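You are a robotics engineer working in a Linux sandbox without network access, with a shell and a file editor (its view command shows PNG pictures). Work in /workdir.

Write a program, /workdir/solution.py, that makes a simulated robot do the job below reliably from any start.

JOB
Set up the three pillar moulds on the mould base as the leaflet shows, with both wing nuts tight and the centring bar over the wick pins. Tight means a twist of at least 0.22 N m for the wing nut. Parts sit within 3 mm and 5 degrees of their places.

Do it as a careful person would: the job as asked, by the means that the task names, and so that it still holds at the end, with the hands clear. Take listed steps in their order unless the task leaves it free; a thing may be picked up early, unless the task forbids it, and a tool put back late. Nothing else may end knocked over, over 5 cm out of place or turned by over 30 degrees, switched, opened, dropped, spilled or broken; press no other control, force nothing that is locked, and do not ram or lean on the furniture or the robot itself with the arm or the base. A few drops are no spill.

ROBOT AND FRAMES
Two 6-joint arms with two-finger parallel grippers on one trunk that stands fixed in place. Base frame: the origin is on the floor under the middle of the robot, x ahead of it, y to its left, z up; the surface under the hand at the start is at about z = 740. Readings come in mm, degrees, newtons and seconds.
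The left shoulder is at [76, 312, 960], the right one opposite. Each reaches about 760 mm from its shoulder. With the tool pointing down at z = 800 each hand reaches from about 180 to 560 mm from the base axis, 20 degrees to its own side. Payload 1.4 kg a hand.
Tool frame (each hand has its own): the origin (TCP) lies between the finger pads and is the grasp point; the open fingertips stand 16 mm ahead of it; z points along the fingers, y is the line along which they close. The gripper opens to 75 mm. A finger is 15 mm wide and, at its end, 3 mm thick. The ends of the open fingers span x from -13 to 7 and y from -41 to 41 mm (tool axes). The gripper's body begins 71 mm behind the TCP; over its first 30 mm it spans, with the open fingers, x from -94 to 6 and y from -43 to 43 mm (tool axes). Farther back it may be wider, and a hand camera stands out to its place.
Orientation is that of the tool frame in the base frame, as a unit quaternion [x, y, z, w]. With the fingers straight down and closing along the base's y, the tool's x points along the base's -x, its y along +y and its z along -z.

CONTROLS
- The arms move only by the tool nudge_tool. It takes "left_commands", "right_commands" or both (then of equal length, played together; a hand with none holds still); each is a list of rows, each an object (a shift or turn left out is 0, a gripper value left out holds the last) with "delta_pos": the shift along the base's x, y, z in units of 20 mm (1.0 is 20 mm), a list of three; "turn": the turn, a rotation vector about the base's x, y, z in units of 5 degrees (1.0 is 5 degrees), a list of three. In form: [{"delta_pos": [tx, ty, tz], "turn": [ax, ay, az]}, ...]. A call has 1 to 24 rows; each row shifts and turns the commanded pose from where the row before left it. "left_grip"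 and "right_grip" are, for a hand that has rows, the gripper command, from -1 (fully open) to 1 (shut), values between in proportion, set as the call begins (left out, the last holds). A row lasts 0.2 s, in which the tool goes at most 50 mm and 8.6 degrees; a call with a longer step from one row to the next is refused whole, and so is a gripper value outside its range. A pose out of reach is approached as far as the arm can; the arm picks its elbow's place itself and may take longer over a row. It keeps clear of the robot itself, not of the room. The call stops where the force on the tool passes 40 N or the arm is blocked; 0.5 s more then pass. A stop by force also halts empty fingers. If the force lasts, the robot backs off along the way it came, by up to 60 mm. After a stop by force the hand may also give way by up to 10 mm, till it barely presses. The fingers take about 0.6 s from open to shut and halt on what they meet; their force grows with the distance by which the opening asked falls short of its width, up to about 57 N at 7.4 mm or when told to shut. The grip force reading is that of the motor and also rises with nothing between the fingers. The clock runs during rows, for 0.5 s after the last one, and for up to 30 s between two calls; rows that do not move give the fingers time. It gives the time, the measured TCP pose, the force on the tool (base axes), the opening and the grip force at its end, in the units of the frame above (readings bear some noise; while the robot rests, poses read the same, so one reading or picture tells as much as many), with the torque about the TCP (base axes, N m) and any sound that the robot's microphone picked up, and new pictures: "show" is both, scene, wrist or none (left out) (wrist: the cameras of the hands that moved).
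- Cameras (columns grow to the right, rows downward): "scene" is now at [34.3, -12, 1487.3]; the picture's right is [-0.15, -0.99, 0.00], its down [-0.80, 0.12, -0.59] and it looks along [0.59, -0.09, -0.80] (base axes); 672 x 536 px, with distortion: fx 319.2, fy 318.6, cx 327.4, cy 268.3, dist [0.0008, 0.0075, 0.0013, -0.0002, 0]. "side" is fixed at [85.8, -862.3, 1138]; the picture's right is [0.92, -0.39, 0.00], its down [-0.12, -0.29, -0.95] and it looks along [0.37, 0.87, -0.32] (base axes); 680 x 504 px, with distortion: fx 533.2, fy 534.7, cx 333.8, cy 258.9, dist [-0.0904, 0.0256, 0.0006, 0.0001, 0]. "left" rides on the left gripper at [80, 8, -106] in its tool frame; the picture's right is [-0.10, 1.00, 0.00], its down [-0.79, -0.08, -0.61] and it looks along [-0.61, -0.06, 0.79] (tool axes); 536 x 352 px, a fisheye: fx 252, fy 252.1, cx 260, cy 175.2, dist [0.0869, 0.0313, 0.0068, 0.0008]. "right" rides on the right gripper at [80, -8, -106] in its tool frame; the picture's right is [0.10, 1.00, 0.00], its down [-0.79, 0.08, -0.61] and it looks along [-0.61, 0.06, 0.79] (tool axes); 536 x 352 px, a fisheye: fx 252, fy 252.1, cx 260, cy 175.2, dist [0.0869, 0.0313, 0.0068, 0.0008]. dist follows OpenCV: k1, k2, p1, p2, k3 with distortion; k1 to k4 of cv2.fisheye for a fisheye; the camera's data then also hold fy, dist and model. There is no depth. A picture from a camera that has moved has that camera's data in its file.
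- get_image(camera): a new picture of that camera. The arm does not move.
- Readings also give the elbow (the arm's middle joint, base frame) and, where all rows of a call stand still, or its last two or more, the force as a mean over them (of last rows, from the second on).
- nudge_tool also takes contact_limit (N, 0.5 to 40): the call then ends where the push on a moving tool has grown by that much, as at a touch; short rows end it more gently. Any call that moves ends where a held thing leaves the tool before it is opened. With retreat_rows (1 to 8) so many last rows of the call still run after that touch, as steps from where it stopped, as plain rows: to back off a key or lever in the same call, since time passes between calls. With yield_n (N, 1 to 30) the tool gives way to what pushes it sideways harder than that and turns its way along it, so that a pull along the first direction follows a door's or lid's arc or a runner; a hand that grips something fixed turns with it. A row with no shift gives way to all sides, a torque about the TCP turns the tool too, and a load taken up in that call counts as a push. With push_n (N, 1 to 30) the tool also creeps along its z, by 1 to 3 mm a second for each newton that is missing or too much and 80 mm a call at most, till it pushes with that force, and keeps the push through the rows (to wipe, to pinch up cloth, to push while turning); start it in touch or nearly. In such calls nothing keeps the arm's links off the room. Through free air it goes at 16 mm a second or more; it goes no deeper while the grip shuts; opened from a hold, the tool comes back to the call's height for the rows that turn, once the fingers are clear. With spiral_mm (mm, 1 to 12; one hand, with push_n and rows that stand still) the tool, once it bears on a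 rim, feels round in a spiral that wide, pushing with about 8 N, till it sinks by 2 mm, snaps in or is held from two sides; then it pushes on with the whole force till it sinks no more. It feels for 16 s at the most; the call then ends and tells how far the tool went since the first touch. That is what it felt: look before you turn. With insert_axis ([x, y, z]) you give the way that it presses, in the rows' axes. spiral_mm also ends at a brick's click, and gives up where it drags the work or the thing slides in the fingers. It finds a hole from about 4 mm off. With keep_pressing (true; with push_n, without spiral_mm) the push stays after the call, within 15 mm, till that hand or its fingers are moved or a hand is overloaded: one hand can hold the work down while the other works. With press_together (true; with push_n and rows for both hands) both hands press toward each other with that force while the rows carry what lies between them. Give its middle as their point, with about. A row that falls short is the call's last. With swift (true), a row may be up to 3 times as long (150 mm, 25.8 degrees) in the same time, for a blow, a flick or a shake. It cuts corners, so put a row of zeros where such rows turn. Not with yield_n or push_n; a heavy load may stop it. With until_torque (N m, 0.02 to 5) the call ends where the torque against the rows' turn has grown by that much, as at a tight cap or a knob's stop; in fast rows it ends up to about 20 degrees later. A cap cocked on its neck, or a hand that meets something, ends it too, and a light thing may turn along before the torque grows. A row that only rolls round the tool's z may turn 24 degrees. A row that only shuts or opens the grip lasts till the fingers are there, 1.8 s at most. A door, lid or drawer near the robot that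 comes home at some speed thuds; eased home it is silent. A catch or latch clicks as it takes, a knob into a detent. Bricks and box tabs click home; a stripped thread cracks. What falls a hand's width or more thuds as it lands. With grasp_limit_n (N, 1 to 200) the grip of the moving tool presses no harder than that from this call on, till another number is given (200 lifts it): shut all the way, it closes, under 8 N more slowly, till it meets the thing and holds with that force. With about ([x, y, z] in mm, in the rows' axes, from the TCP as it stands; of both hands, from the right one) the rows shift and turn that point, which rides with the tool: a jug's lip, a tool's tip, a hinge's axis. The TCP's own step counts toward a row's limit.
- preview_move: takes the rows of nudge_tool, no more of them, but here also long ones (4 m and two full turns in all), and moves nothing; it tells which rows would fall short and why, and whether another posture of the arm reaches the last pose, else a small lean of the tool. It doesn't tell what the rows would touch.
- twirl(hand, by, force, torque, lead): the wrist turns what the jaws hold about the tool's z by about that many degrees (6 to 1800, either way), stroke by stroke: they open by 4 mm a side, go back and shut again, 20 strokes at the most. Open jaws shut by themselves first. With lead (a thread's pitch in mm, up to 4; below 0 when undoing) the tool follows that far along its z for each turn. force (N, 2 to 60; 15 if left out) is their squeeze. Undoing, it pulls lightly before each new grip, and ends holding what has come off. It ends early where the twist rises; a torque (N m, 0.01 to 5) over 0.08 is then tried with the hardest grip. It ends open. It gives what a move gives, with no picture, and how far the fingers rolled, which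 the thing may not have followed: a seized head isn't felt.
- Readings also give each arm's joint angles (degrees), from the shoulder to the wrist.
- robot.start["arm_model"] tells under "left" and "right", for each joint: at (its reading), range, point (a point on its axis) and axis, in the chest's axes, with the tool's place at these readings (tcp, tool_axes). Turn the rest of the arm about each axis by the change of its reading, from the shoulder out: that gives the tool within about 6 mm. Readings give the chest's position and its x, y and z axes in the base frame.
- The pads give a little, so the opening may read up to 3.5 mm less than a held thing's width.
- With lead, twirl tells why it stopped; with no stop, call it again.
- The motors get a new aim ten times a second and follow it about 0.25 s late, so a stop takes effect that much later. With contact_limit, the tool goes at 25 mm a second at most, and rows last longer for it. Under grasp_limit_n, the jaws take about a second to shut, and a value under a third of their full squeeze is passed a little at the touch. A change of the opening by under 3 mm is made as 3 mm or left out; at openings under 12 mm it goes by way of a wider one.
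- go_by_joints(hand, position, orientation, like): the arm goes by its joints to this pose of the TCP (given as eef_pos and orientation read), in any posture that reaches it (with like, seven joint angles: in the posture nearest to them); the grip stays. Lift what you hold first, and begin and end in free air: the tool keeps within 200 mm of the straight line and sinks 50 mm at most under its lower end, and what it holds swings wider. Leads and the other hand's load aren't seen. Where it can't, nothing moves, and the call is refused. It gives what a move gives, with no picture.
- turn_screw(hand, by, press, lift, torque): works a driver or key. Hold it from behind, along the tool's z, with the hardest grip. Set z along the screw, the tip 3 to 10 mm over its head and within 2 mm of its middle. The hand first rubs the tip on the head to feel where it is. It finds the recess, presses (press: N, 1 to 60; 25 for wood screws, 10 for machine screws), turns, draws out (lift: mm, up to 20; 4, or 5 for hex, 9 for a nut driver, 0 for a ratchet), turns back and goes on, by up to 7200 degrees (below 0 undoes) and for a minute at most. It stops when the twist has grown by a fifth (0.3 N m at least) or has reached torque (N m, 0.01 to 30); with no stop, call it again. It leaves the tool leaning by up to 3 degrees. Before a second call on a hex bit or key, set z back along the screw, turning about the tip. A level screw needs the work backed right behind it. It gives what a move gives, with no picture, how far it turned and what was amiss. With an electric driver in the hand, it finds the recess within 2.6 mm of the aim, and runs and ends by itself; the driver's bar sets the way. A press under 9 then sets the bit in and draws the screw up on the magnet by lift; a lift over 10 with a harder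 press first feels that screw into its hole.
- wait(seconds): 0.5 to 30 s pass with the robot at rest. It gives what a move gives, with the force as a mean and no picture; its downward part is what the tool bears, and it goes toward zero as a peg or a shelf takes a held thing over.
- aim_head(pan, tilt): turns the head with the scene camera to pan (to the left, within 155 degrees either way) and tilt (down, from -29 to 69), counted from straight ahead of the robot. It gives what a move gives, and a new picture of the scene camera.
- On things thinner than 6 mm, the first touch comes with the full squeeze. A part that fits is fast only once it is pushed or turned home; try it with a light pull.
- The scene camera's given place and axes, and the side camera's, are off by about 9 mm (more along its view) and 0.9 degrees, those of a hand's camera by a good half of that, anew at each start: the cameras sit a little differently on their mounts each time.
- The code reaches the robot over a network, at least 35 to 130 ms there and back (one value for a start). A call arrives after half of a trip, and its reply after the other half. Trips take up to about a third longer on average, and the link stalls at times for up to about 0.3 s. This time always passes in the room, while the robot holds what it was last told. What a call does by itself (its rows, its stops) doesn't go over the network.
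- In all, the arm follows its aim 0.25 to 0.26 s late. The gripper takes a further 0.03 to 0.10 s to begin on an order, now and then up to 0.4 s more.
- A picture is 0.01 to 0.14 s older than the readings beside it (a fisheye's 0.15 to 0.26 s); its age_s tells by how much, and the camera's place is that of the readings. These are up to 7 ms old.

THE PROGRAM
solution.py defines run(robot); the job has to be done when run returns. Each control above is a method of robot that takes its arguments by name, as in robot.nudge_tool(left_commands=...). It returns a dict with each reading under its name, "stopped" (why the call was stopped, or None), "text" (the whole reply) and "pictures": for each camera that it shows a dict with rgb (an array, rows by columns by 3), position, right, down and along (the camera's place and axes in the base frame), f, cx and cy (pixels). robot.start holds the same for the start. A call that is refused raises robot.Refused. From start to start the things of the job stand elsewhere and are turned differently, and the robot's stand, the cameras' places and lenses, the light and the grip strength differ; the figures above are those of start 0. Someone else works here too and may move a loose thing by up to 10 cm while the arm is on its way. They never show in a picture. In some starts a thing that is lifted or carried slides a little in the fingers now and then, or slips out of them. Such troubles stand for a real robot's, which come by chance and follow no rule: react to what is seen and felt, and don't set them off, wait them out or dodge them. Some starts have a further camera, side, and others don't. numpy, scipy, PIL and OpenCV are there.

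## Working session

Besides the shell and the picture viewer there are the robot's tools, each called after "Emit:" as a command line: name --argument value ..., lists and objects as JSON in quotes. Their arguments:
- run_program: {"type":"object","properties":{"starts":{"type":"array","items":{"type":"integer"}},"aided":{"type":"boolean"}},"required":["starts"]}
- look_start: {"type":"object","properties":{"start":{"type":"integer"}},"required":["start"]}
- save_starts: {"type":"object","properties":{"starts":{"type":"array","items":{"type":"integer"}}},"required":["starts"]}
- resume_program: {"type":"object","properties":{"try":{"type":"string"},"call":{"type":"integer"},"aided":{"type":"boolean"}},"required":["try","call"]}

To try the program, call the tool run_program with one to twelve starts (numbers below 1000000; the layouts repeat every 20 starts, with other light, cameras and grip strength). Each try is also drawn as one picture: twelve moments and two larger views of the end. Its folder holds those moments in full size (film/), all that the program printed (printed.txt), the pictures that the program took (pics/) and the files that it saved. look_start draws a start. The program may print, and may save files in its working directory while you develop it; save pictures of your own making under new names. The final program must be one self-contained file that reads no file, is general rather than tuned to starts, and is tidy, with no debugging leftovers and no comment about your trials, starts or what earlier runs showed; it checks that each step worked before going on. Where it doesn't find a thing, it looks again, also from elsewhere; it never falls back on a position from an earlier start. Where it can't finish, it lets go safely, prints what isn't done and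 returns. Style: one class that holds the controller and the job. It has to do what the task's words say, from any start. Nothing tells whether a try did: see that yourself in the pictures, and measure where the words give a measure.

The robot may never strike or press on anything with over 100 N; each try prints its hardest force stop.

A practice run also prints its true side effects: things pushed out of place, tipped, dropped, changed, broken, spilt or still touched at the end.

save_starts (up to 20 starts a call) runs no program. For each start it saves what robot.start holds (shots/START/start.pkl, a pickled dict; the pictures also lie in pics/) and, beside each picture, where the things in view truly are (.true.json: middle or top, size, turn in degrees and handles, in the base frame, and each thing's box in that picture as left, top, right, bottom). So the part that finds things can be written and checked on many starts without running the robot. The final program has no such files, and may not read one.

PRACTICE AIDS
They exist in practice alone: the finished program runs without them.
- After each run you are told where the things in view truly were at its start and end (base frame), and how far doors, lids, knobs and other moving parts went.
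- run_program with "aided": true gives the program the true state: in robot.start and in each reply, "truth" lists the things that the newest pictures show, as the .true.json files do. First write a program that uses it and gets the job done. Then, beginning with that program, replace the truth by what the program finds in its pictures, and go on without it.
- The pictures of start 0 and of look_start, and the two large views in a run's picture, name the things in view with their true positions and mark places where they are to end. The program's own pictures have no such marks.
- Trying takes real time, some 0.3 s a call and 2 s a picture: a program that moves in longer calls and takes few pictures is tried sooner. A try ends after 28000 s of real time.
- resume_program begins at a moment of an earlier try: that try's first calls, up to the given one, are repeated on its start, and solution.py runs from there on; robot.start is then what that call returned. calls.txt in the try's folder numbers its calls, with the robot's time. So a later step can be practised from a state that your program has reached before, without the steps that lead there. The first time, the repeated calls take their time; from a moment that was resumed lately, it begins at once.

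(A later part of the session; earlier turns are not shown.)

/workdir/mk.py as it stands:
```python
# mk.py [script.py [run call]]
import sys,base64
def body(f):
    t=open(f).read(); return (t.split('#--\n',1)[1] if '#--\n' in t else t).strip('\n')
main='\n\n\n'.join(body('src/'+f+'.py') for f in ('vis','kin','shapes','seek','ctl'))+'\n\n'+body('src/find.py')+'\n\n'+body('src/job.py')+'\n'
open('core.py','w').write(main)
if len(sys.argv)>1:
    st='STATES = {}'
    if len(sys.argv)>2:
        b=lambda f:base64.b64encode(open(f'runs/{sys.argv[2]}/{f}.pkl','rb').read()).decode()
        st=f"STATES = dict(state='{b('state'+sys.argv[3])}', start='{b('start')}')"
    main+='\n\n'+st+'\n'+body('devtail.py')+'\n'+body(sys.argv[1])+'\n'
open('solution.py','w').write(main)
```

View /workdir/runs/055_start403/film.png

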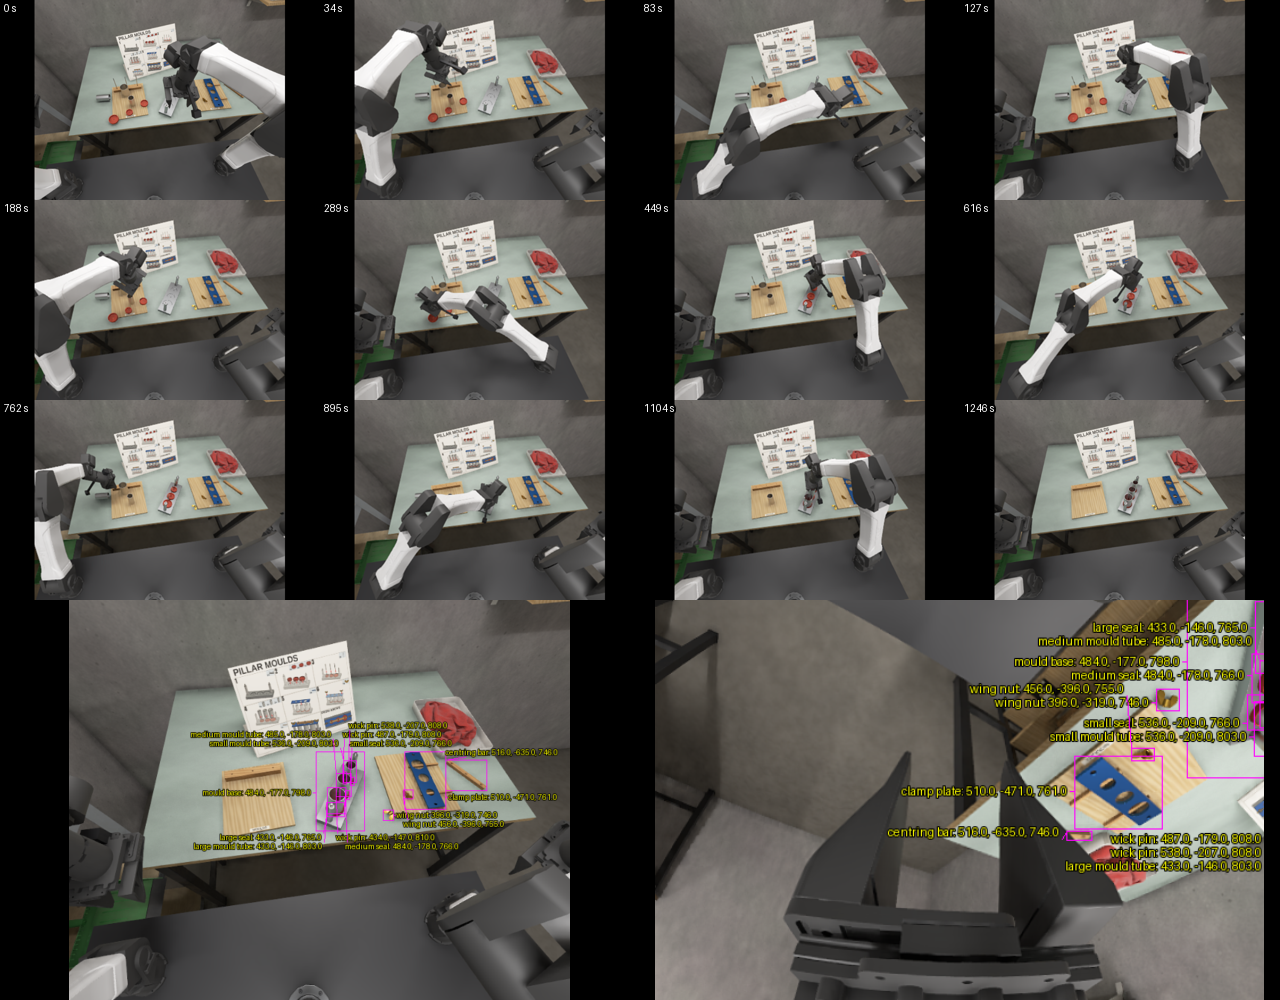

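```bash
cd /workdir && cat > ps2.py <<'E'
import glob,re,numpy as np,collections
R=[]
for d in sorted(glob.glob('runs/04[4-9]_start*/log.txt')+glob.glob('runs/05[15]_*/log.txt')):
    L=open(d).read().split('\n'); run=d[5:-8]; push=None
    for i,l in enumerate(L):
        if l.startswith('>> PUSH'): push=l
        if l.startswith('>> SEAT') and 'pin' in l and '(' in l:
            g=re.findall(r'\(\[([^\]]*)\], \S+, (\d+)\)',l)
            fs=[x for x in L[i-2:i] if 'fit#' in x]
            if len(g)==2: R.append((float(g[1][0].split(',')[2]),run,l[8:26],push[8:40],g[1][1],max(fs,key=lambda x:x.split('score')[1])[-60:] if fs else ''))
print(collections.Counter(r[0] for r in R))
for r in sorted(R)[::-1][:6]: print(r)
print(np.percentile([float(r[3].split('[')[1].split()[2]) for r in R if len(r[3].split('[')[1].split())>2],[0,5,25,50,75,100]))
E
python ps2.py; grep -v fit# runs/055_start403/log.txt | sed -n '/PLAN large wick/,/SEAT large wick/p' | tail -26 | cut -c1-150
```

```text
Counter({808.0: 96, 810.0: 2, 815.0: 1})
(815.0, '045_start6', 'medium wick pin Tr', 'True [-7.8  6.9  4.1  0.7  1.   ', '10', 'c[395] score 0.63 seen 239 d [ 0.1 -0.2  0.   0.8 -0.2  0. ]')
(810.0, '055_start403', 'large wick pin Tru', 'True [ 1.9 -1.4 -5.  -0.5 -0.5  ', '1', 'c[330] score 0.65 seen 125 d [ 1.1 -0.1  0.6  1.   1.5  0. ]')
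(810.0, '044_start19', 'medium wick pin Tr', 'True [ 0.6 -1.9 -0.4 -0.1 -0.  -', '2', 'c[425] score 0.69 seen 223 d [ 0.  -0.6 -0.2  0.9  0.5  0.2]')
(808.0, '055_start412', 'small wick pin Tru', 'True [ 0.2 -1.6 -0.8 -0.9 -0.1  ', '1', 'c[433] score 0.59 seen 275 d [ 0.1 -0.7 -0.8  1.  -0.6  0.1]')
(808.0, '055_start412', 'medium wick pin Tr', 'True [ 1.5 -2.   0.9 -1.  -0.6  ', '2', 'c[379] score 0.60 seen 305 d [ 0.9 -0.7 -1.   1.   1.5  0.1]')
(808.0, '055_start412', 'large wick pin Tru', 'True [ 1.4 -1.5 -1.7 -0.2  0.4  ', '1', 'c[322] score 0.62 seen 310 d [ 0.8 -0.7 -0.2  1.   1.2  0.1]')
[-5.   -2.52 -1.65 -0.8   0.3   4.1 ]
309 537.1 nudge l n4  [ 430.3 -151.1  834.8] F[-1.6  1.9  3.7] o3.0 
310 538.5 nudge l n4  [ 431.  -150.8  833.4] F[-0.5  0.9  4.1] o3.0 
311 539.9 nudge l n4  [ 430.7 -151.2  833.1] F[0.3 1.1 5.1] o3.0 
312 541.3 nudge l n4  [ 430.7 -151.5  833. ] F[-2.2  3.9  4.7] o3.0 
>> lower [ 2.2 -2.2  5.7 -0.4 -0.2  0.2] [-2.2, 3.9, 4.7]
313 544.5 nudge l n13  [ 431.3 -149.5  832.6] F[-3.2  5.4  3. ] o3.0 
314 547.7 nudge l n13  [ 429.5 -150.4  830.7] F[-0.1  0.6  3.8] o3.0 
315 550.9 nudge l n13  [ 427.9 -149.9  819.8] F[0.9 0.8 3.1] o3.0 
316 552.1 nudge l n3  [ 431.9 -150.   822.5] F[-0.4 -0.9  0. ] o3.0 
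>> press [ 2.4 -1.9 -4.8 -0.9 -0.1  0.7] [-0.4, -0.9, 0.0]
317 553.2 wait r n0 {'seconds': 0.5} [ 115.9 -399.9  988.8] F[-0.4  0.1 -0.2] o14.9 
319 554.6 nudge l n3  [ 430.5 -150.4  823.7] F[ 0.4 -0.9 -0.6] o3.0 
320 555.9 nudge l n3  [ 429.5 -150.8  825.6] F[ 0.9  0.4 -0.7] o3.0 
321 557.0 nudge l n3  [ 429.2 -151.3  827.4] F[0.4 0.4 0.5] o3.0 
322 558.2 nudge l n3  [ 428.8 -151.4  824.6] F[ 3.1 -2.7 -0.6] o3.0 
>> hover [ 2.7 -1.9 -2.  -0.4 -0.6 -0.1] [3.1, -2.7, -0.6]
323 561.5 nudge l n13  [ 428.1 -150.7  820.2] F[ 2.7 -2.2  1.8] o3.0 
324 562.6 nudge l n3  [ 428.8 -151.1  821.4] F[ 1.1  0.6 -0.4] o3.0 
>> press [ 1.2 -2.  -5.2 -0.3 -0.1  0.2] [1.1, 0.6, -0.4]
325 563.7 wait r n0 {'seconds': 0.5} [ 115.8 -399.9  988.8] F[0.3 0.2 0.2] o14.9 
>> PUSH True [ 1.9 -1.4 -5.  -0.5 -0.5  0.4] [-0.4, 0.3, -0.8]
>>   is ([432.0, -145.0, 810.0], -98.0, 1)
327 564.9 nudge l n1 {'left_grip': 0.6266666666666667, 'grasp_limit_n': 200} [ 423.6 -144.7  818.8] F[-0.2  1.1  0.2] o13.9 
328 567.1 nudge l n7  [ 402.6 -133.3  853.3] F[ 1.3 -2.3 -0.2] o13.9 
329 568.2 wait r n0 {'seconds': 0.5} [ 115.8 -399.9  988.7] F[ 0.4 -0.6  0.7] o14.9 
>> SEAT large wick pin True ([445.0, -143.0, 809.0], -31, 0) ([432.0, -145.0, 810.0], -98.0, 1)
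```

```bash
cd /workdir && python mk.py && awk 'length>120' solution.py | wc -l && wc -l solution.py && cp solution.py sol_056.py && grep -n "truth\|MARK" solution.py | head
```

```text
0
2019 solution.py
```

Emit:
look_start --start 503

```text
time: 0.0
left_eef_pos: [275.3, 445.0, 1011.4]
left_orientation: [-0.002, 1.0, 0.008, 0.002]
left_force: [-0.4, 0.5, 0.8]
left_ft_torque: [0.03, 0.0, 0.0]
left_opening: 75.0
left_gripper_force: 0.0
left_joint angles: [-28.8, 5.3, 0.0, 91.9, 82.2, 90.7, -28.7]
left_elbow: [98.9, 321.0, 1222.9]
right_eef_pos: [297.6, -147.5, 1013.6]
right_orientation: [-0.003, 1.0, -0.001, -0.005]
right_force: [0.4, 0.6, 0.2]
right_ft_torque: [0.0, 0.01, 0.01]
right_opening: 75.0
right_gripper_force: 0.1
right_joint angles: [28.3, 11.5, 0.0, 84.3, 84.8, 89.8, 28.0]
right_elbow: [124.0, -265.0, 1218.9]
chest position: [0.0, -0.1, 960.1]
chest axes: [[1.0, 0.0004, 0.0], [-0.0004, 1.0, 0.0], [0.0, 0.0, 1.0]]
head pan, tilt: [-11.9, 57.3]
pictures: runs/056_start503/pics/000_scene.png, runs/056_start503/pics/000_right.png, runs/056_start503/pics/000_left.png, runs/056_start503/pics/000_side.png
```

Emit:
run_program --starts '[523,512,514,505,501,502,504,508,515,518]'

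```text
start 523: the program ran to its end; ended at 160 s after 87 calls; force stops 0; side effects: none; picture: runs/057_start523/film.png
truly, at the start (base frame, mm): mould base middle [484.0, -177.0, 798.0], turned 148.0 degrees; small seal middle [423.0, 101.0, 755.0], turned -7.0 degrees; wick pin middle [607.0, 179.0, 814.0], turned -86.0 degrees; small mould tube middle [481.0, 79.0, 789.0], turned -6.0 degrees; medium seal middle [478.0, 5.0, 755.0], turned -159.0 degrees; wick pin middle [612.0, 109.0, 814.0], turned -86.0 degrees; medium mould tube middle [553.0, 270.0, 761.0], turned -3.0 degrees; large seal middle [387.0, 195.0, 755.0], turned -50.0 degrees; wick pin middle [616.0, 40.0, 814.0], turned -86.0 degrees; large mould tube middle [571.0, 123.0, 789.0], turned 7.0 degrees; clamp plate middle [510.0, -471.0, 761.0], turned 0.0 degrees; centring bar middle [516.0, -635.0, 746.0], turned 30.0 degrees; wing nut middle [396.0, -319.0, 746.0], turned -158.0 degrees; wing nut middle [456.0, -396.0, 755.0], turned 33.0 degrees; black bag middle [240.0, 716.0, 949.0], its own corners [[108.0, 520.0, 948.0], [371.0, 520.0, 951.0], [371.0, 920.0, 948.0], [108.0, 920.0, 948.0]], 100% lying open; candle pack middle [-40.0, 610.0, 989.0], turned 1.0 degrees
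truly, at the end (base frame, mm): mould base middle [484.0, -177.0, 798.0], turned 148.0 degrees; small seal middle [423.0, 101.0, 755.0], turned -7.0 degrees; wick pin middle [607.0, 179.0, 814.0], turned -86.0 degrees; small mould tube middle [481.0, 79.0, 789.0], turned -6.0 degrees; medium seal middle [478.0, 5.0, 755.0], turned -159.0 degrees; wick pin middle [612.0, 109.0, 814.0], turned -86.0 degrees; medium mould tube middle [553.0, 270.0, 761.0], turned -3.0 degrees; large seal middle [387.0, 195.0, 755.0], turned -50.0 degrees; wick pin middle [616.0, 40.0, 814.0], turned -86.0 degrees; large mould tube middle [571.0, 123.0, 789.0], turned 7.0 degrees; clamp plate middle [510.0, -471.0, 761.0], turned 0.0 degrees; centring bar middle [516.0, -635.0, 746.0], turned 30.0 degrees; wing nut middle [396.0, -319.0, 746.0], turned -158.0 degrees; wing nut middle [456.0, -396.0, 755.0], turned 33.0 degrees; candle pack middle [-40.0, 609.0, 973.0], turned -1.0 degrees; candle pack middle [-40.0, 610.0, 989.0], turned 1.0 degrees
Cannot go on: the pose is out of reach
Not done: large seal not in place, medium seal not in place, small seal not in place, large wick pin not in place, medium wick pin not in place, small wick pin not in place, large tube not in place, medium tube not in place, small tube not in place, clamp plate not in place, wing nut not in place, wing nut not in place, centring bar not in place, wing nut not tight, wing nut not tight

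start 512: the program ran to its end; ended at 3075 s after 1876 calls; force stops 0; side effects: none; picture: runs/057_start512/film.png
truly, at the start (base frame, mm): mould base middle [482.0, -173.0, 798.0], turned 16.0 degrees; small seal middle [448.0, 230.0, 752.0], turned 133.0 degrees; wick pin middle [557.0, 168.0, 814.0], turned -93.0 degrees; small mould tube middle [414.0, 108.0, 789.0], turned 170.0 degrees; medium seal middle [331.0, 67.0, 755.0], turned 146.0 degrees; wick pin middle [553.0, 99.0, 814.0], turned -93.0 degrees; medium mould tube middle [665.0, 138.0, 761.0], turned 103.0 degrees; large seal middle [364.0, 193.0, 755.0], turned 38.0 degrees; wick pin middle [548.0, 30.0, 814.0], turned -93.0 degrees; large mould tube middle [474.0, 103.0, 789.0], turned -93.0 degrees; clamp plate middle [460.0, -471.0, 761.0], turned 0.0 degrees; centring bar middle [420.0, -614.0, 746.0], turned -161.0 degrees; wing nut middle [372.0, -347.0, 755.0], turned -79.0 degrees; wing nut middle [604.0, -366.0, 746.0], turned -78.0 degrees; black bag middle [190.0, 715.0, 949.0], its own corners [[58.0, 520.0, 948.0], [322.0, 520.0, 951.0], [322.0, 920.0, 948.0], [58.0, 920.0, 948.0]], 100% lying open; clamp board middle [460.0, -445.0, 749.0], turned -90.0 degrees
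truly, at the end (base frame, mm): mould base middle [482.0, -173.0, 798.0], turned 16.0 degrees; small seal middle [424.0, -189.0, 765.0], turned 10.0 degrees; wick pin middle [540.0, -157.0, 808.0], turned -126.0 degrees; small mould tube middle [424.0, -189.0, 803.0], turned -152.0 degrees; medium seal middle [482.0, -173.0, 765.0], turned 104.0 degrees; wick pin middle [482.0, -173.0, 808.0], turned -99.0 degrees; medium mould tube middle [481.0, -173.0, 803.0], turned 149.0 degrees; large seal middle [540.0, -157.0, 765.0], turned 90.0 degrees; wick pin middle [407.0, -108.0, 742.0], turned -102.0 degrees; large mould tube middle [540.0, -158.0, 803.0], turned -75.0 degrees; clamp plate middle [483.0, -173.0, 846.0], turned 16.0 degrees; centring bar middle [481.0, -173.0, 855.0], turned -165.0 degrees; wing nut middle [380.0, -202.0, 859.0], turned -80.0 degrees; wing nut middle [584.0, -145.0, 859.0], turned 59.0 degrees; black bag middle [190.0, 715.0, 949.0], its own corners [[58.0, 520.0, 948.0], [322.0, 520.0, 951.0], [322.0, 920.0, 948.0], [58.0, 920.0, 948.0]], 100% lying open; clamp board middle [459.0, -445.0, 749.0], turned -90.0 degrees
small tube: it does not sit in its place
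small tube: things are not where they were
small tube: it does not sit in its place
small tube: things are not where they were
centring bar: it is not where it was
centring bar: things are not where they were
The moulds are set up.

start 514: the program ran to its end; ended at 2267 s after 1364 calls; force stops 0; side effects: none; picture: runs/057_start514/film.png
truly, at the start (base frame, mm): mould base middle [395.0, -113.0, 798.0], turned -30.0 degrees; small seal middle [289.0, 155.0, 755.0], turned 45.0 degrees; wick pin middle [502.0, 224.0, 814.0], turned -90.0 degrees; small mould tube middle [464.0, 62.0, 789.0], turned -163.0 degrees; medium seal middle [276.0, 79.0, 754.0], turned -66.0 degrees; wick pin middle [501.0, 154.0, 814.0], turned -90.0 degrees; medium mould tube middle [601.0, 176.0, 761.0], turned 93.0 degrees; large seal middle [334.0, 258.0, 755.0], turned 98.0 degrees; wick pin middle [501.0, 85.0, 814.0], turned -90.0 degrees; large mould tube middle [408.0, 157.0, 789.0], turned 44.0 degrees; clamp plate middle [410.0, -421.0, 761.0], turned 0.0 degrees; centring bar middle [364.0, -527.0, 752.0], turned -143.0 degrees; wing nut middle [492.0, -313.0, 755.0], turned -87.0 degrees; wing nut middle [355.0, -306.0, 755.0], turned -152.0 degrees; seal board middle [410.0, 155.0, 755.0], turned -90.0 degrees; clamp board middle [410.0, -395.0, 749.0], turned -90.0 degrees
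truly, at the end (base frame, mm): mould base middle [395.0, -113.0, 798.0], turned -30.0 degrees; small seal middle [342.0, -83.0, 765.0], turned 69.0 degrees; wick pin middle [343.0, -80.0, 808.0], turned -176.0 degrees; small mould tube middle [464.0, 62.0, 789.0], turned -163.0 degrees; medium seal middle [395.0, -114.0, 765.0], turned 17.0 degrees; wick pin middle [404.0, -141.0, 773.0], turned -173.0 degrees; medium mould tube middle [601.0, 176.0, 761.0], turned 93.0 degrees; large seal middle [446.0, -144.0, 765.0], turned -28.0 degrees; wick pin middle [441.0, -152.0, 815.0], turned -89.0 degrees; large mould tube middle [441.0, -152.0, 809.0], turned 99.0 degrees; clamp plate middle [410.0, -421.0, 761.0], turned 0.0 degrees; centring bar middle [364.0, -527.0, 752.0], turned -143.0 degrees; wing nut middle [492.0, -313.0, 755.0], turned -87.0 degrees; wing nut middle [355.0, -306.0, 755.0], turned -152.0 degrees; clamp board middle [410.0, -395.0, 749.0], turned -90.0 degrees; seal board middle [410.0, 155.0, 755.0], turned -90.0 degrees
small seal: things are not where they were
large wick pin: things are not where they were
large tube: it does not go into its place
large tube: it does not go into its place
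large tube: it does not sit in its place
large tube: it is not where it was
large tube: it slipped out of the fingers
Cannot go on: the large tube is nowhere to be seen
Not done: large tube not in place, medium tube not in place, small tube not in place, clamp plate not in place, wing nut not in place, wing nut not in place, centring bar not in place, wing nut not tight, wing nut not tight

start 505: the program ran to its end; ended at 2138 s after 1318 calls; force stops 0; side effects: none; picture: runs/057_start505/film.png
truly, at the start (base frame, mm): mould base middle [396.0, -34.0, 798.0], turned 171.0 degrees; small seal middle [269.0, 131.0, 752.0], turned -115.0 degrees; wick pin middle [507.0, 268.0, 814.0], turned -91.0 degrees; small mould tube middle [582.0, 165.0, 777.0], turned 180.0 degrees; medium seal middle [407.0, 88.0, 754.0], turned -89.0 degrees; wick pin middle [506.0, 198.0, 814.0], turned -91.0 degrees; medium mould tube middle [462.0, 263.0, 789.0], turned 99.0 degrees; large seal middle [353.0, 329.0, 752.0], turned -178.0 degrees; wick pin middle [503.0, 129.0, 814.0], turned -91.0 degrees; large mould tube middle [290.0, 210.0, 789.0], turned 174.0 degrees; clamp plate middle [410.0, -371.0, 761.0], turned 0.0 degrees; centring bar middle [419.0, -509.0, 751.0], turned -107.0 degrees; wing nut middle [393.0, -303.0, 755.0], turned -48.0 degrees; wing nut middle [558.0, -261.0, 750.0], turned -87.0 degrees; black bag middle [140.0, 815.0, 949.0], its own corners [[8.0, 620.0, 948.0], [272.0, 620.0, 951.0], [272.0, 1020.0, 948.0], [8.0, 1020.0, 948.0]], 100% lying open; clamp board middle [410.0, -345.0, 749.0], turned -90.0 degrees
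truly, at the end (base frame, mm): mould base middle [396.0, -34.0, 798.0], turned 170.0 degrees; small seal middle [455.0, -45.0, 765.0], turned 9.0 degrees; wick pin middle [337.0, -25.0, 808.0], turned -105.0 degrees; small mould tube middle [455.0, -44.0, 803.0], turned 99.0 degrees; medium seal middle [396.0, -35.0, 765.0], turned -89.0 degrees; wick pin middle [396.0, -34.0, 808.0], turned -139.0 degrees; medium mould tube middle [396.0, -34.0, 803.0], turned 41.0 degrees; large seal middle [337.0, -25.0, 765.0], turned 84.0 degrees; wick pin middle [455.0, -45.0, 808.0], turned -130.0 degrees; large mould tube middle [337.0, -25.0, 803.0], turned -131.0 degrees; clamp plate middle [395.0, -35.0, 846.0], turned 170.0 degrees; centring bar middle [395.0, -34.0, 855.0], turned -10.0 degrees; wing nut middle [500.0, -52.0, 859.0], turned 76.0 degrees; wing nut middle [291.0, -17.0, 859.0], turned -41.0 degrees; seal board middle [414.0, 202.0, 755.0], turned -91.0 degrees; clamp board middle [410.0, -345.0, 749.0], turned -90.0 degrees
The moulds are set up.

start 501: the program ran to its end; ended at 1910 s after 1106 calls; force stops 0; side effects: none; picture: runs/057_start501/film.png
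truly, at the start (base frame, mm): mould base middle [382.0, -100.0, 798.0], turned 148.0 degrees; small seal middle [303.0, 169.0, 753.0], turned 103.0 degrees; wick pin middle [530.0, 248.0, 814.0], turned -87.0 degrees; small mould tube middle [485.0, 94.0, 789.0], turned -42.0 degrees; medium seal middle [338.0, 63.0, 755.0], turned 87.0 degrees; wick pin middle [534.0, 178.0, 814.0], turned -87.0 degrees; medium mould tube middle [381.0, 174.0, 789.0], turned 97.0 degrees; large seal middle [311.0, 246.0, 755.0], turned 29.0 degrees; wick pin middle [537.0, 109.0, 814.0], turned -87.0 degrees; large mould tube middle [474.0, 181.0, 789.0], turned 33.0 degrees; clamp plate middle [410.0, -421.0, 761.0], turned 0.0 degrees; centring bar middle [390.0, -549.0, 746.0], turned -169.0 degrees; wing nut middle [311.0, -320.0, 755.0], turned 90.0 degrees; wing nut middle [401.0, -361.0, 755.0], turned -157.0 degrees; black bag middle [140.0, 766.0, 949.0], its own corners [[8.0, 570.0, 948.0], [271.0, 570.0, 951.0], [271.0, 970.0, 948.0], [8.0, 970.0, 948.0]], 100% lying open; clamp board middle [410.0, -395.0, 749.0], turned -90.0 degrees
truly, at the end (base frame, mm): mould base middle [382.0, -100.0, 798.0], turned 148.0 degrees; small seal middle [433.0, -132.0, 765.0], turned -123.0 degrees; wick pin middle [330.0, -69.0, 808.0], turned -130.0 degrees; small mould tube middle [432.0, -132.0, 803.0], turned -12.0 degrees; medium seal middle [381.0, -100.0, 766.0], turned 7.0 degrees; wick pin middle [381.0, -100.0, 808.0], turned -93.0 degrees; medium mould tube middle [381.0, -101.0, 803.0], turned 54.0 degrees; large seal middle [331.0, -69.0, 765.0], turned 11.0 degrees; wick pin middle [433.0, -132.0, 808.0], turned -60.0 degrees; large mould tube middle [331.0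, -68.0, 803.0], turned 11.0 degrees; clamp plate middle [382.0, -101.0, 846.0], turned 148.0 degrees; centring bar middle [382.0, -100.0, 855.0], turned 148.0 degrees; wing nut middle [472.0, -156.0, 859.0], turned 114.0 degrees; wing nut middle [292.0, -44.0, 859.0], turned 124.0 degrees; clamp board middle [410.0, -395.0, 749.0], turned -90.0 degrees; seal board middle [442.0, 175.0, 755.0], turned -87.0 degrees
The moulds are set up.

start 502: the program ran to its end; ended at 2231 s after 1348 calls; force stops 0; side effects: none; picture: runs/057_start502/film.png
truly, at the start (base frame, mm): mould base middle [405.0, -63.0, 798.0], turned 175.0 degrees; small seal middle [604.0, 41.0, 753.0], turned 16.0 degrees; wick pin middle [579.0, 220.0, 814.0], turned -97.0 degrees; small mould tube middle [410.0, 168.0, 789.0], turned 95.0 degrees; medium seal middle [486.0, 59.0, 755.0], turned 59.0 degrees; wick pin middle [571.0, 151.0, 814.0], turned -97.0 degrees; medium mould tube middle [526.0, 252.0, 789.0], turned -80.0 degrees; large seal middle [417.0, 268.0, 755.0], turned 134.0 degrees; wick pin middle [562.0, 82.0, 814.0], turned -97.0 degrees; large mould tube middle [528.0, 168.0, 789.0], turned -113.0 degrees; clamp plate middle [463.0, -415.0, 761.0], turned 1.0 degrees; centring bar middle [463.0, -561.0, 751.0], turned 87.0 degrees; wing nut middle [405.0, -272.0, 749.0], turned 4.0 degrees; wing nut middle [538.0, -348.0, 755.0], turned -99.0 degrees; clamp board middle [462.0, -389.0, 749.0], turned -89.0 degrees; seal board middle [480.0, 163.0, 755.0], turned -97.0 degrees
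truly, at the end (base frame, mm): mould base middle [405.0, -63.0, 798.0], turned 175.0 degrees; small seal middle [465.0, -68.0, 765.0], turned -25.0 degrees; wick pin middle [345.0, -58.0, 808.0], turned -110.0 degrees; small mould tube middle [465.0, -68.0, 803.0], turned 90.0 degrees; medium seal middle [405.0, -63.0, 765.0], turned 37.0 degrees; wick pin middle [405.0, -63.0, 808.0], turned -68.0 degrees; medium mould tube middle [405.0, -64.0, 803.0], turned -121.0 degrees; large seal middle [344.0, -58.0, 765.0], turned 90.0 degrees; wick pin middle [465.0, -68.0, 808.0], turned -86.0 degrees; large mould tube middle [345.0, -58.0, 803.0], turned -124.0 degrees; clamp plate middle [405.0, -63.0, 846.0], turned 175.0 degrees; centring bar middle [405.0, -64.0, 855.0], turned 175.0 degrees; wing nut middle [510.0, -72.0, 859.0], turned 78.0 degrees; wing nut middle [299.0, -54.0, 859.0], turned 118.0 degrees; clamp board middle [462.0, -389.0, 749.0], turned -89.0 degrees; seal board middle [479.0, 163.0, 755.0], turned -97.0 degrees
small wick pin: things are not where they were
The moulds are set up.

start 504: the program ran to its end; ended at 2245 s after 1351 calls; force stops 0; side effects: none; picture: runs/057_start504/film.png
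truly, at the start (base frame, mm): mould base middle [435.0, -111.0, 798.0], turned 39.0 degrees; small seal middle [289.0, 154.0, 755.0], turned -63.0 degrees; wick pin middle [503.0, 228.0, 814.0], turned -88.0 degrees; small mould tube middle [324.0, -6.0, 757.0], turned 0.0 degrees; medium seal middle [274.0, 54.0, 752.0], turned 109.0 degrees; wick pin middle [506.0, 158.0, 814.0], turned -88.0 degrees; medium mould tube middle [453.0, 256.0, 789.0], turned -176.0 degrees; large seal middle [351.0, 247.0, 755.0], turned 37.0 degrees; wick pin middle [508.0, 89.0, 814.0], turned -88.0 degrees; large mould tube middle [405.0, 136.0, 789.0], turned -8.0 degrees; clamp plate middle [410.0, -421.0, 761.0], turned 0.0 degrees; centring bar middle [357.0, -512.0, 753.0], turned 20.0 degrees; wing nut middle [402.0, -328.0, 755.0], turned 60.0 degrees; wing nut middle [313.0, -278.0, 749.0], turned 75.0 degrees; seal board middle [415.0, 155.0, 755.0], turned -88.0 degrees; clamp board middle [410.0, -395.0, 749.0], turned -90.0 degrees
truly, at the end (base frame, mm): mould base middle [435.0, -111.0, 798.0], turned 39.0 degrees; small seal middle [388.0, -149.0, 766.0], turned -4.0 degrees; wick pin middle [482.0, -74.0, 808.0], turned -112.0 degrees; small mould tube middle [388.0, -148.0, 803.0], turned -37.0 degrees; medium seal middle [435.0, -111.0, 765.0], turned 27.0 degrees; wick pin middle [435.0, -112.0, 808.0], turned -111.0 degrees; medium mould tube middle [435.0, -111.0, 803.0], turned 174.0 degrees; large seal middle [482.0, -73.0, 765.0], turned -79.0 degrees; wick pin middle [388.0, -150.0, 808.0], turned -94.0 degrees; large mould tube middle [481.0, -73.0, 803.0], turned -8.0 degrees; clamp plate middle [434.0, -111.0, 846.0], turned 39.0 degrees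; centring bar middle [434.0, -113.0, 855.0], turned 39.0 degrees; wing nut middle [352.0, -177.0, 859.0], turned 111.0 degrees; wing nut middle [517.0, -44.0, 859.0], turned 55.0 degrees; seal board middle [415.0, 155.0, 755.0], turned -88.0 degrees; clamp board middle [410.0, -395.0, 749.0], turned -90.0 degrees
The moulds are set up.

start 508: the program ran to its end; ended at 1901 s after 1132 calls; force stops 0; side effects: none; picture: runs/057_start508/film.png
truly, at the start (base frame, mm): mould base middle [353.0, -206.0, 798.0], turned 178.0 degrees; small seal middle [502.0, 138.0, 752.0], turned -116.0 degrees; wick pin middle [452.0, 185.0, 814.0], turned -89.0 degrees; small mould tube middle [393.0, 194.0, 789.0], turned -105.0 degrees; medium seal middle [230.0, 33.0, 754.0], turned 50.0 degrees; wick pin middle [453.0, 115.0, 814.0], turned -89.0 degrees; medium mould tube middle [307.0, 48.0, 789.0], turned -37.0 degrees; large seal middle [300.0, 201.0, 755.0], turned 165.0 degrees; wick pin middle [454.0, 46.0, 814.0], turned -89.0 degrees; large mould tube middle [363.0, 126.0, 789.0], turned -4.0 degrees; clamp plate middle [360.0, -471.0, 761.0], turned 0.0 degrees; centring bar middle [271.0, -585.0, 746.0], turned -167.0 degrees; wing nut middle [396.0, -360.0, 755.0], turned -115.0 degrees; wing nut middle [296.0, -332.0, 750.0], turned 16.0 degrees; black bag middle [90.0, 716.0, 949.0], its own corners [[-42.0, 520.0, 948.0], [221.0, 520.0, 951.0], [221.0, 920.0, 948.0], [-42.0, 920.0, 948.0]], 100% lying open; clamp board middle [360.0, -445.0, 749.0], turned -90.0 degrees
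truly, at the end (base frame, mm): mould base middle [353.0, -206.0, 798.0], turned 178.0 degrees; small seal middle [412.0, -207.0, 765.0], turned -105.0 degrees; wick pin middle [292.0, -205.0, 808.0], turned -143.0 degrees; small mould tube middle [412.0, -207.0, 803.0], turned 150.0 degrees; medium seal middle [352.0, -206.0, 765.0], turned -22.0 degrees; wick pin middle [352.0, -206.0, 808.0], turned -146.0 degrees; medium mould tube middle [352.0, -206.0, 803.0], turned -57.0 degrees; large seal middle [292.0, -205.0, 765.0], turned 178.0 degrees; wick pin middle [412.0, -208.0, 808.0], turned -67.0 degrees; large mould tube middle [292.0, -204.0, 803.0], turned -110.0 degrees; clamp plate middle [352.0, -207.0, 846.0], turned 178.0 degrees; centring bar middle [352.0, -206.0, 855.0], turned 179.0 degrees; wing nut middle [459.0, -209.0, 859.0], turned 97.0 degrees; wing nut middle [247.0, -203.0, 859.0], turned -77.0 degrees; clamp board middle [360.0, -445.0, 749.0], turned -90.0 degrees; seal board middle [362.0, 114.0, 755.0], turned -89.0 degrees
The moulds are set up.

start 515: the program ran to its end; ended at 2403 s after 1445 calls; force stops 0; side effects: none; picture: runs/057_start515/film.png
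truly, at the start (base frame, mm): mould base middle [455.0, -118.0, 798.0], turned -29.0 degrees; small seal middle [596.0, 97.0, 754.0], turned 21.0 degrees; wick pin middle [551.0, 224.0, 814.0], turned -90.0 degrees; small mould tube middle [591.0, 332.0, 757.0], turned 166.0 degrees; medium seal middle [319.0, 37.0, 752.0], turned -122.0 degrees; wick pin middle [551.0, 154.0, 814.0], turned -90.0 degrees; medium mould tube middle [457.0, 258.0, 789.0], turned 30.0 degrees; large seal middle [386.0, 257.0, 755.0], turned 93.0 degrees; wick pin middle [551.0, 85.0, 814.0], turned -90.0 degrees; large mould tube middle [414.0, 81.0, 789.0], turned -95.0 degrees; clamp plate middle [460.0, -421.0, 761.0], turned 0.0 degrees; centring bar middle [496.0, -546.0, 752.0], turned 115.0 degrees; wing nut middle [383.0, -347.0, 755.0], turned -130.0 degrees; wing nut middle [540.0, -337.0, 755.0], turned 74.0 degrees; black bag middle [190.0, 766.0, 949.0], its own corners [[58.0, 570.0, 948.0], [321.0, 570.0, 951.0], [321.0, 970.0, 948.0], [58.0, 970.0, 948.0]], 100% lying open; clamp board middle [460.0, -395.0, 749.0], turned -90.0 degrees
truly, at the end (base frame, mm): mould base middle [455.0, -118.0, 798.0], turned -29.0 degrees; small seal middle [402.0, -89.0, 766.0], turned 28.0 degrees; wick pin middle [403.0, -89.0, 808.0], turned -103.0 degrees; small mould tube middle [402.0, -89.0, 803.0], turned -6.0 degrees; medium seal middle [454.0, -118.0, 765.0], turned 170.0 degrees; wick pin middle [455.0, -118.0, 808.0], turned -119.0 degrees; medium mould tube middle [454.0, -118.0, 803.0], turned -46.0 degrees; large seal middle [507.0, -147.0, 765.0], turned 106.0 degrees; wick pin middle [508.0, -146.0, 808.0], turned -127.0 degrees; large mould tube middle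 [507.0, -147.0, 803.0], turned -137.0 degrees; clamp plate middle [455.0, -119.0, 846.0], turned -29.0 degrees; centring bar middle [456.0, -118.0, 855.0], turned 151.0 degrees; wing nut middle [362.0, -67.0, 859.0], turned 117.0 degrees; wing nut middle [548.0, -169.0, 859.0], turned 66.0 degrees; seal board middle [460.0, 155.0, 755.0], turned -90.0 degrees; clamp board middle [460.0, -395.0, 749.0], turned -90.0 degrees
medium seal: it does not sit in its place
The moulds are set up.

start 518: the program ran to its end; ended at 2244 s after 1363 calls; force stops 0; side effects: none; picture: runs/057_start518/film.png
truly, at the start (base frame, mm): mould base middle [412.0, -57.0, 798.0], turned 168.0 degrees; small seal middle [319.0, 254.0, 755.0], turned -171.0 degrees; wick pin middle [509.0, 342.0, 814.0], turned -82.0 degrees; small mould tube middle [450.0, 190.0, 789.0], turned -82.0 degrees; medium seal middle [273.0, 322.0, 752.0], turned 177.0 degrees; wick pin middle [518.0, 273.0, 814.0], turned -82.0 degrees; medium mould tube middle [419.0, 428.0, 761.0], turned -172.0 degrees; large seal middle [424.0, 287.0, 755.0], turned 74.0 degrees; wick pin middle [527.0, 205.0, 814.0], turned -82.0 degrees; large mould tube middle [353.0, 157.0, 789.0], turned -121.0 degrees; clamp plate middle [410.0, -321.0, 761.0], turned 0.0 degrees; centring bar middle [382.0, -444.0, 752.0], turned -126.0 degrees; wing nut middle [522.0, -254.0, 755.0], turned -179.0 degrees; wing nut middle [442.0, -174.0, 748.0], turned -80.0 degrees; seal board middle [428.0, 262.0, 755.0], turned -82.0 degrees; clamp board middle [410.0, -295.0, 749.0], turned -90.0 degrees
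truly, at the end (base frame, mm): mould base middle [412.0, -57.0, 798.0], turned 168.0 degrees; small seal middle [471.0, -69.0, 765.0], turned 46.0 degrees; wick pin middle [354.0, -44.0, 808.0], turned -102.0 degrees; small mould tube middle [471.0, -69.0, 803.0], turned -66.0 degrees; medium seal middle [412.0, -57.0, 765.0], turned -124.0 degrees; wick pin middle [413.0, -57.0, 808.0], turned -106.0 degrees; medium mould tube middle [412.0, -57.0, 803.0], turned -79.0 degrees; large seal middle [354.0, -45.0, 765.0], turned -18.0 degrees; wick pin middle [472.0, -69.0, 808.0], turned -109.0 degrees; large mould tube middle [353.0, -45.0, 803.0], turned -147.0 degrees; clamp plate middle [413.0, -57.0, 846.0], turned 168.0 degrees; centring bar middle [414.0, -56.0, 855.0], turned 168.0 degrees; wing nut middle [516.0, -79.0, 859.0], turned 74.0 degrees; wing nut middle [308.0, -36.0, 859.0], turned 125.0 degrees; seal board middle [428.0, 263.0, 755.0], turned -82.0 degrees; clamp board middle [410.0, -295.0, 749.0], turned -90.0 degrees
The moulds are set up.
```

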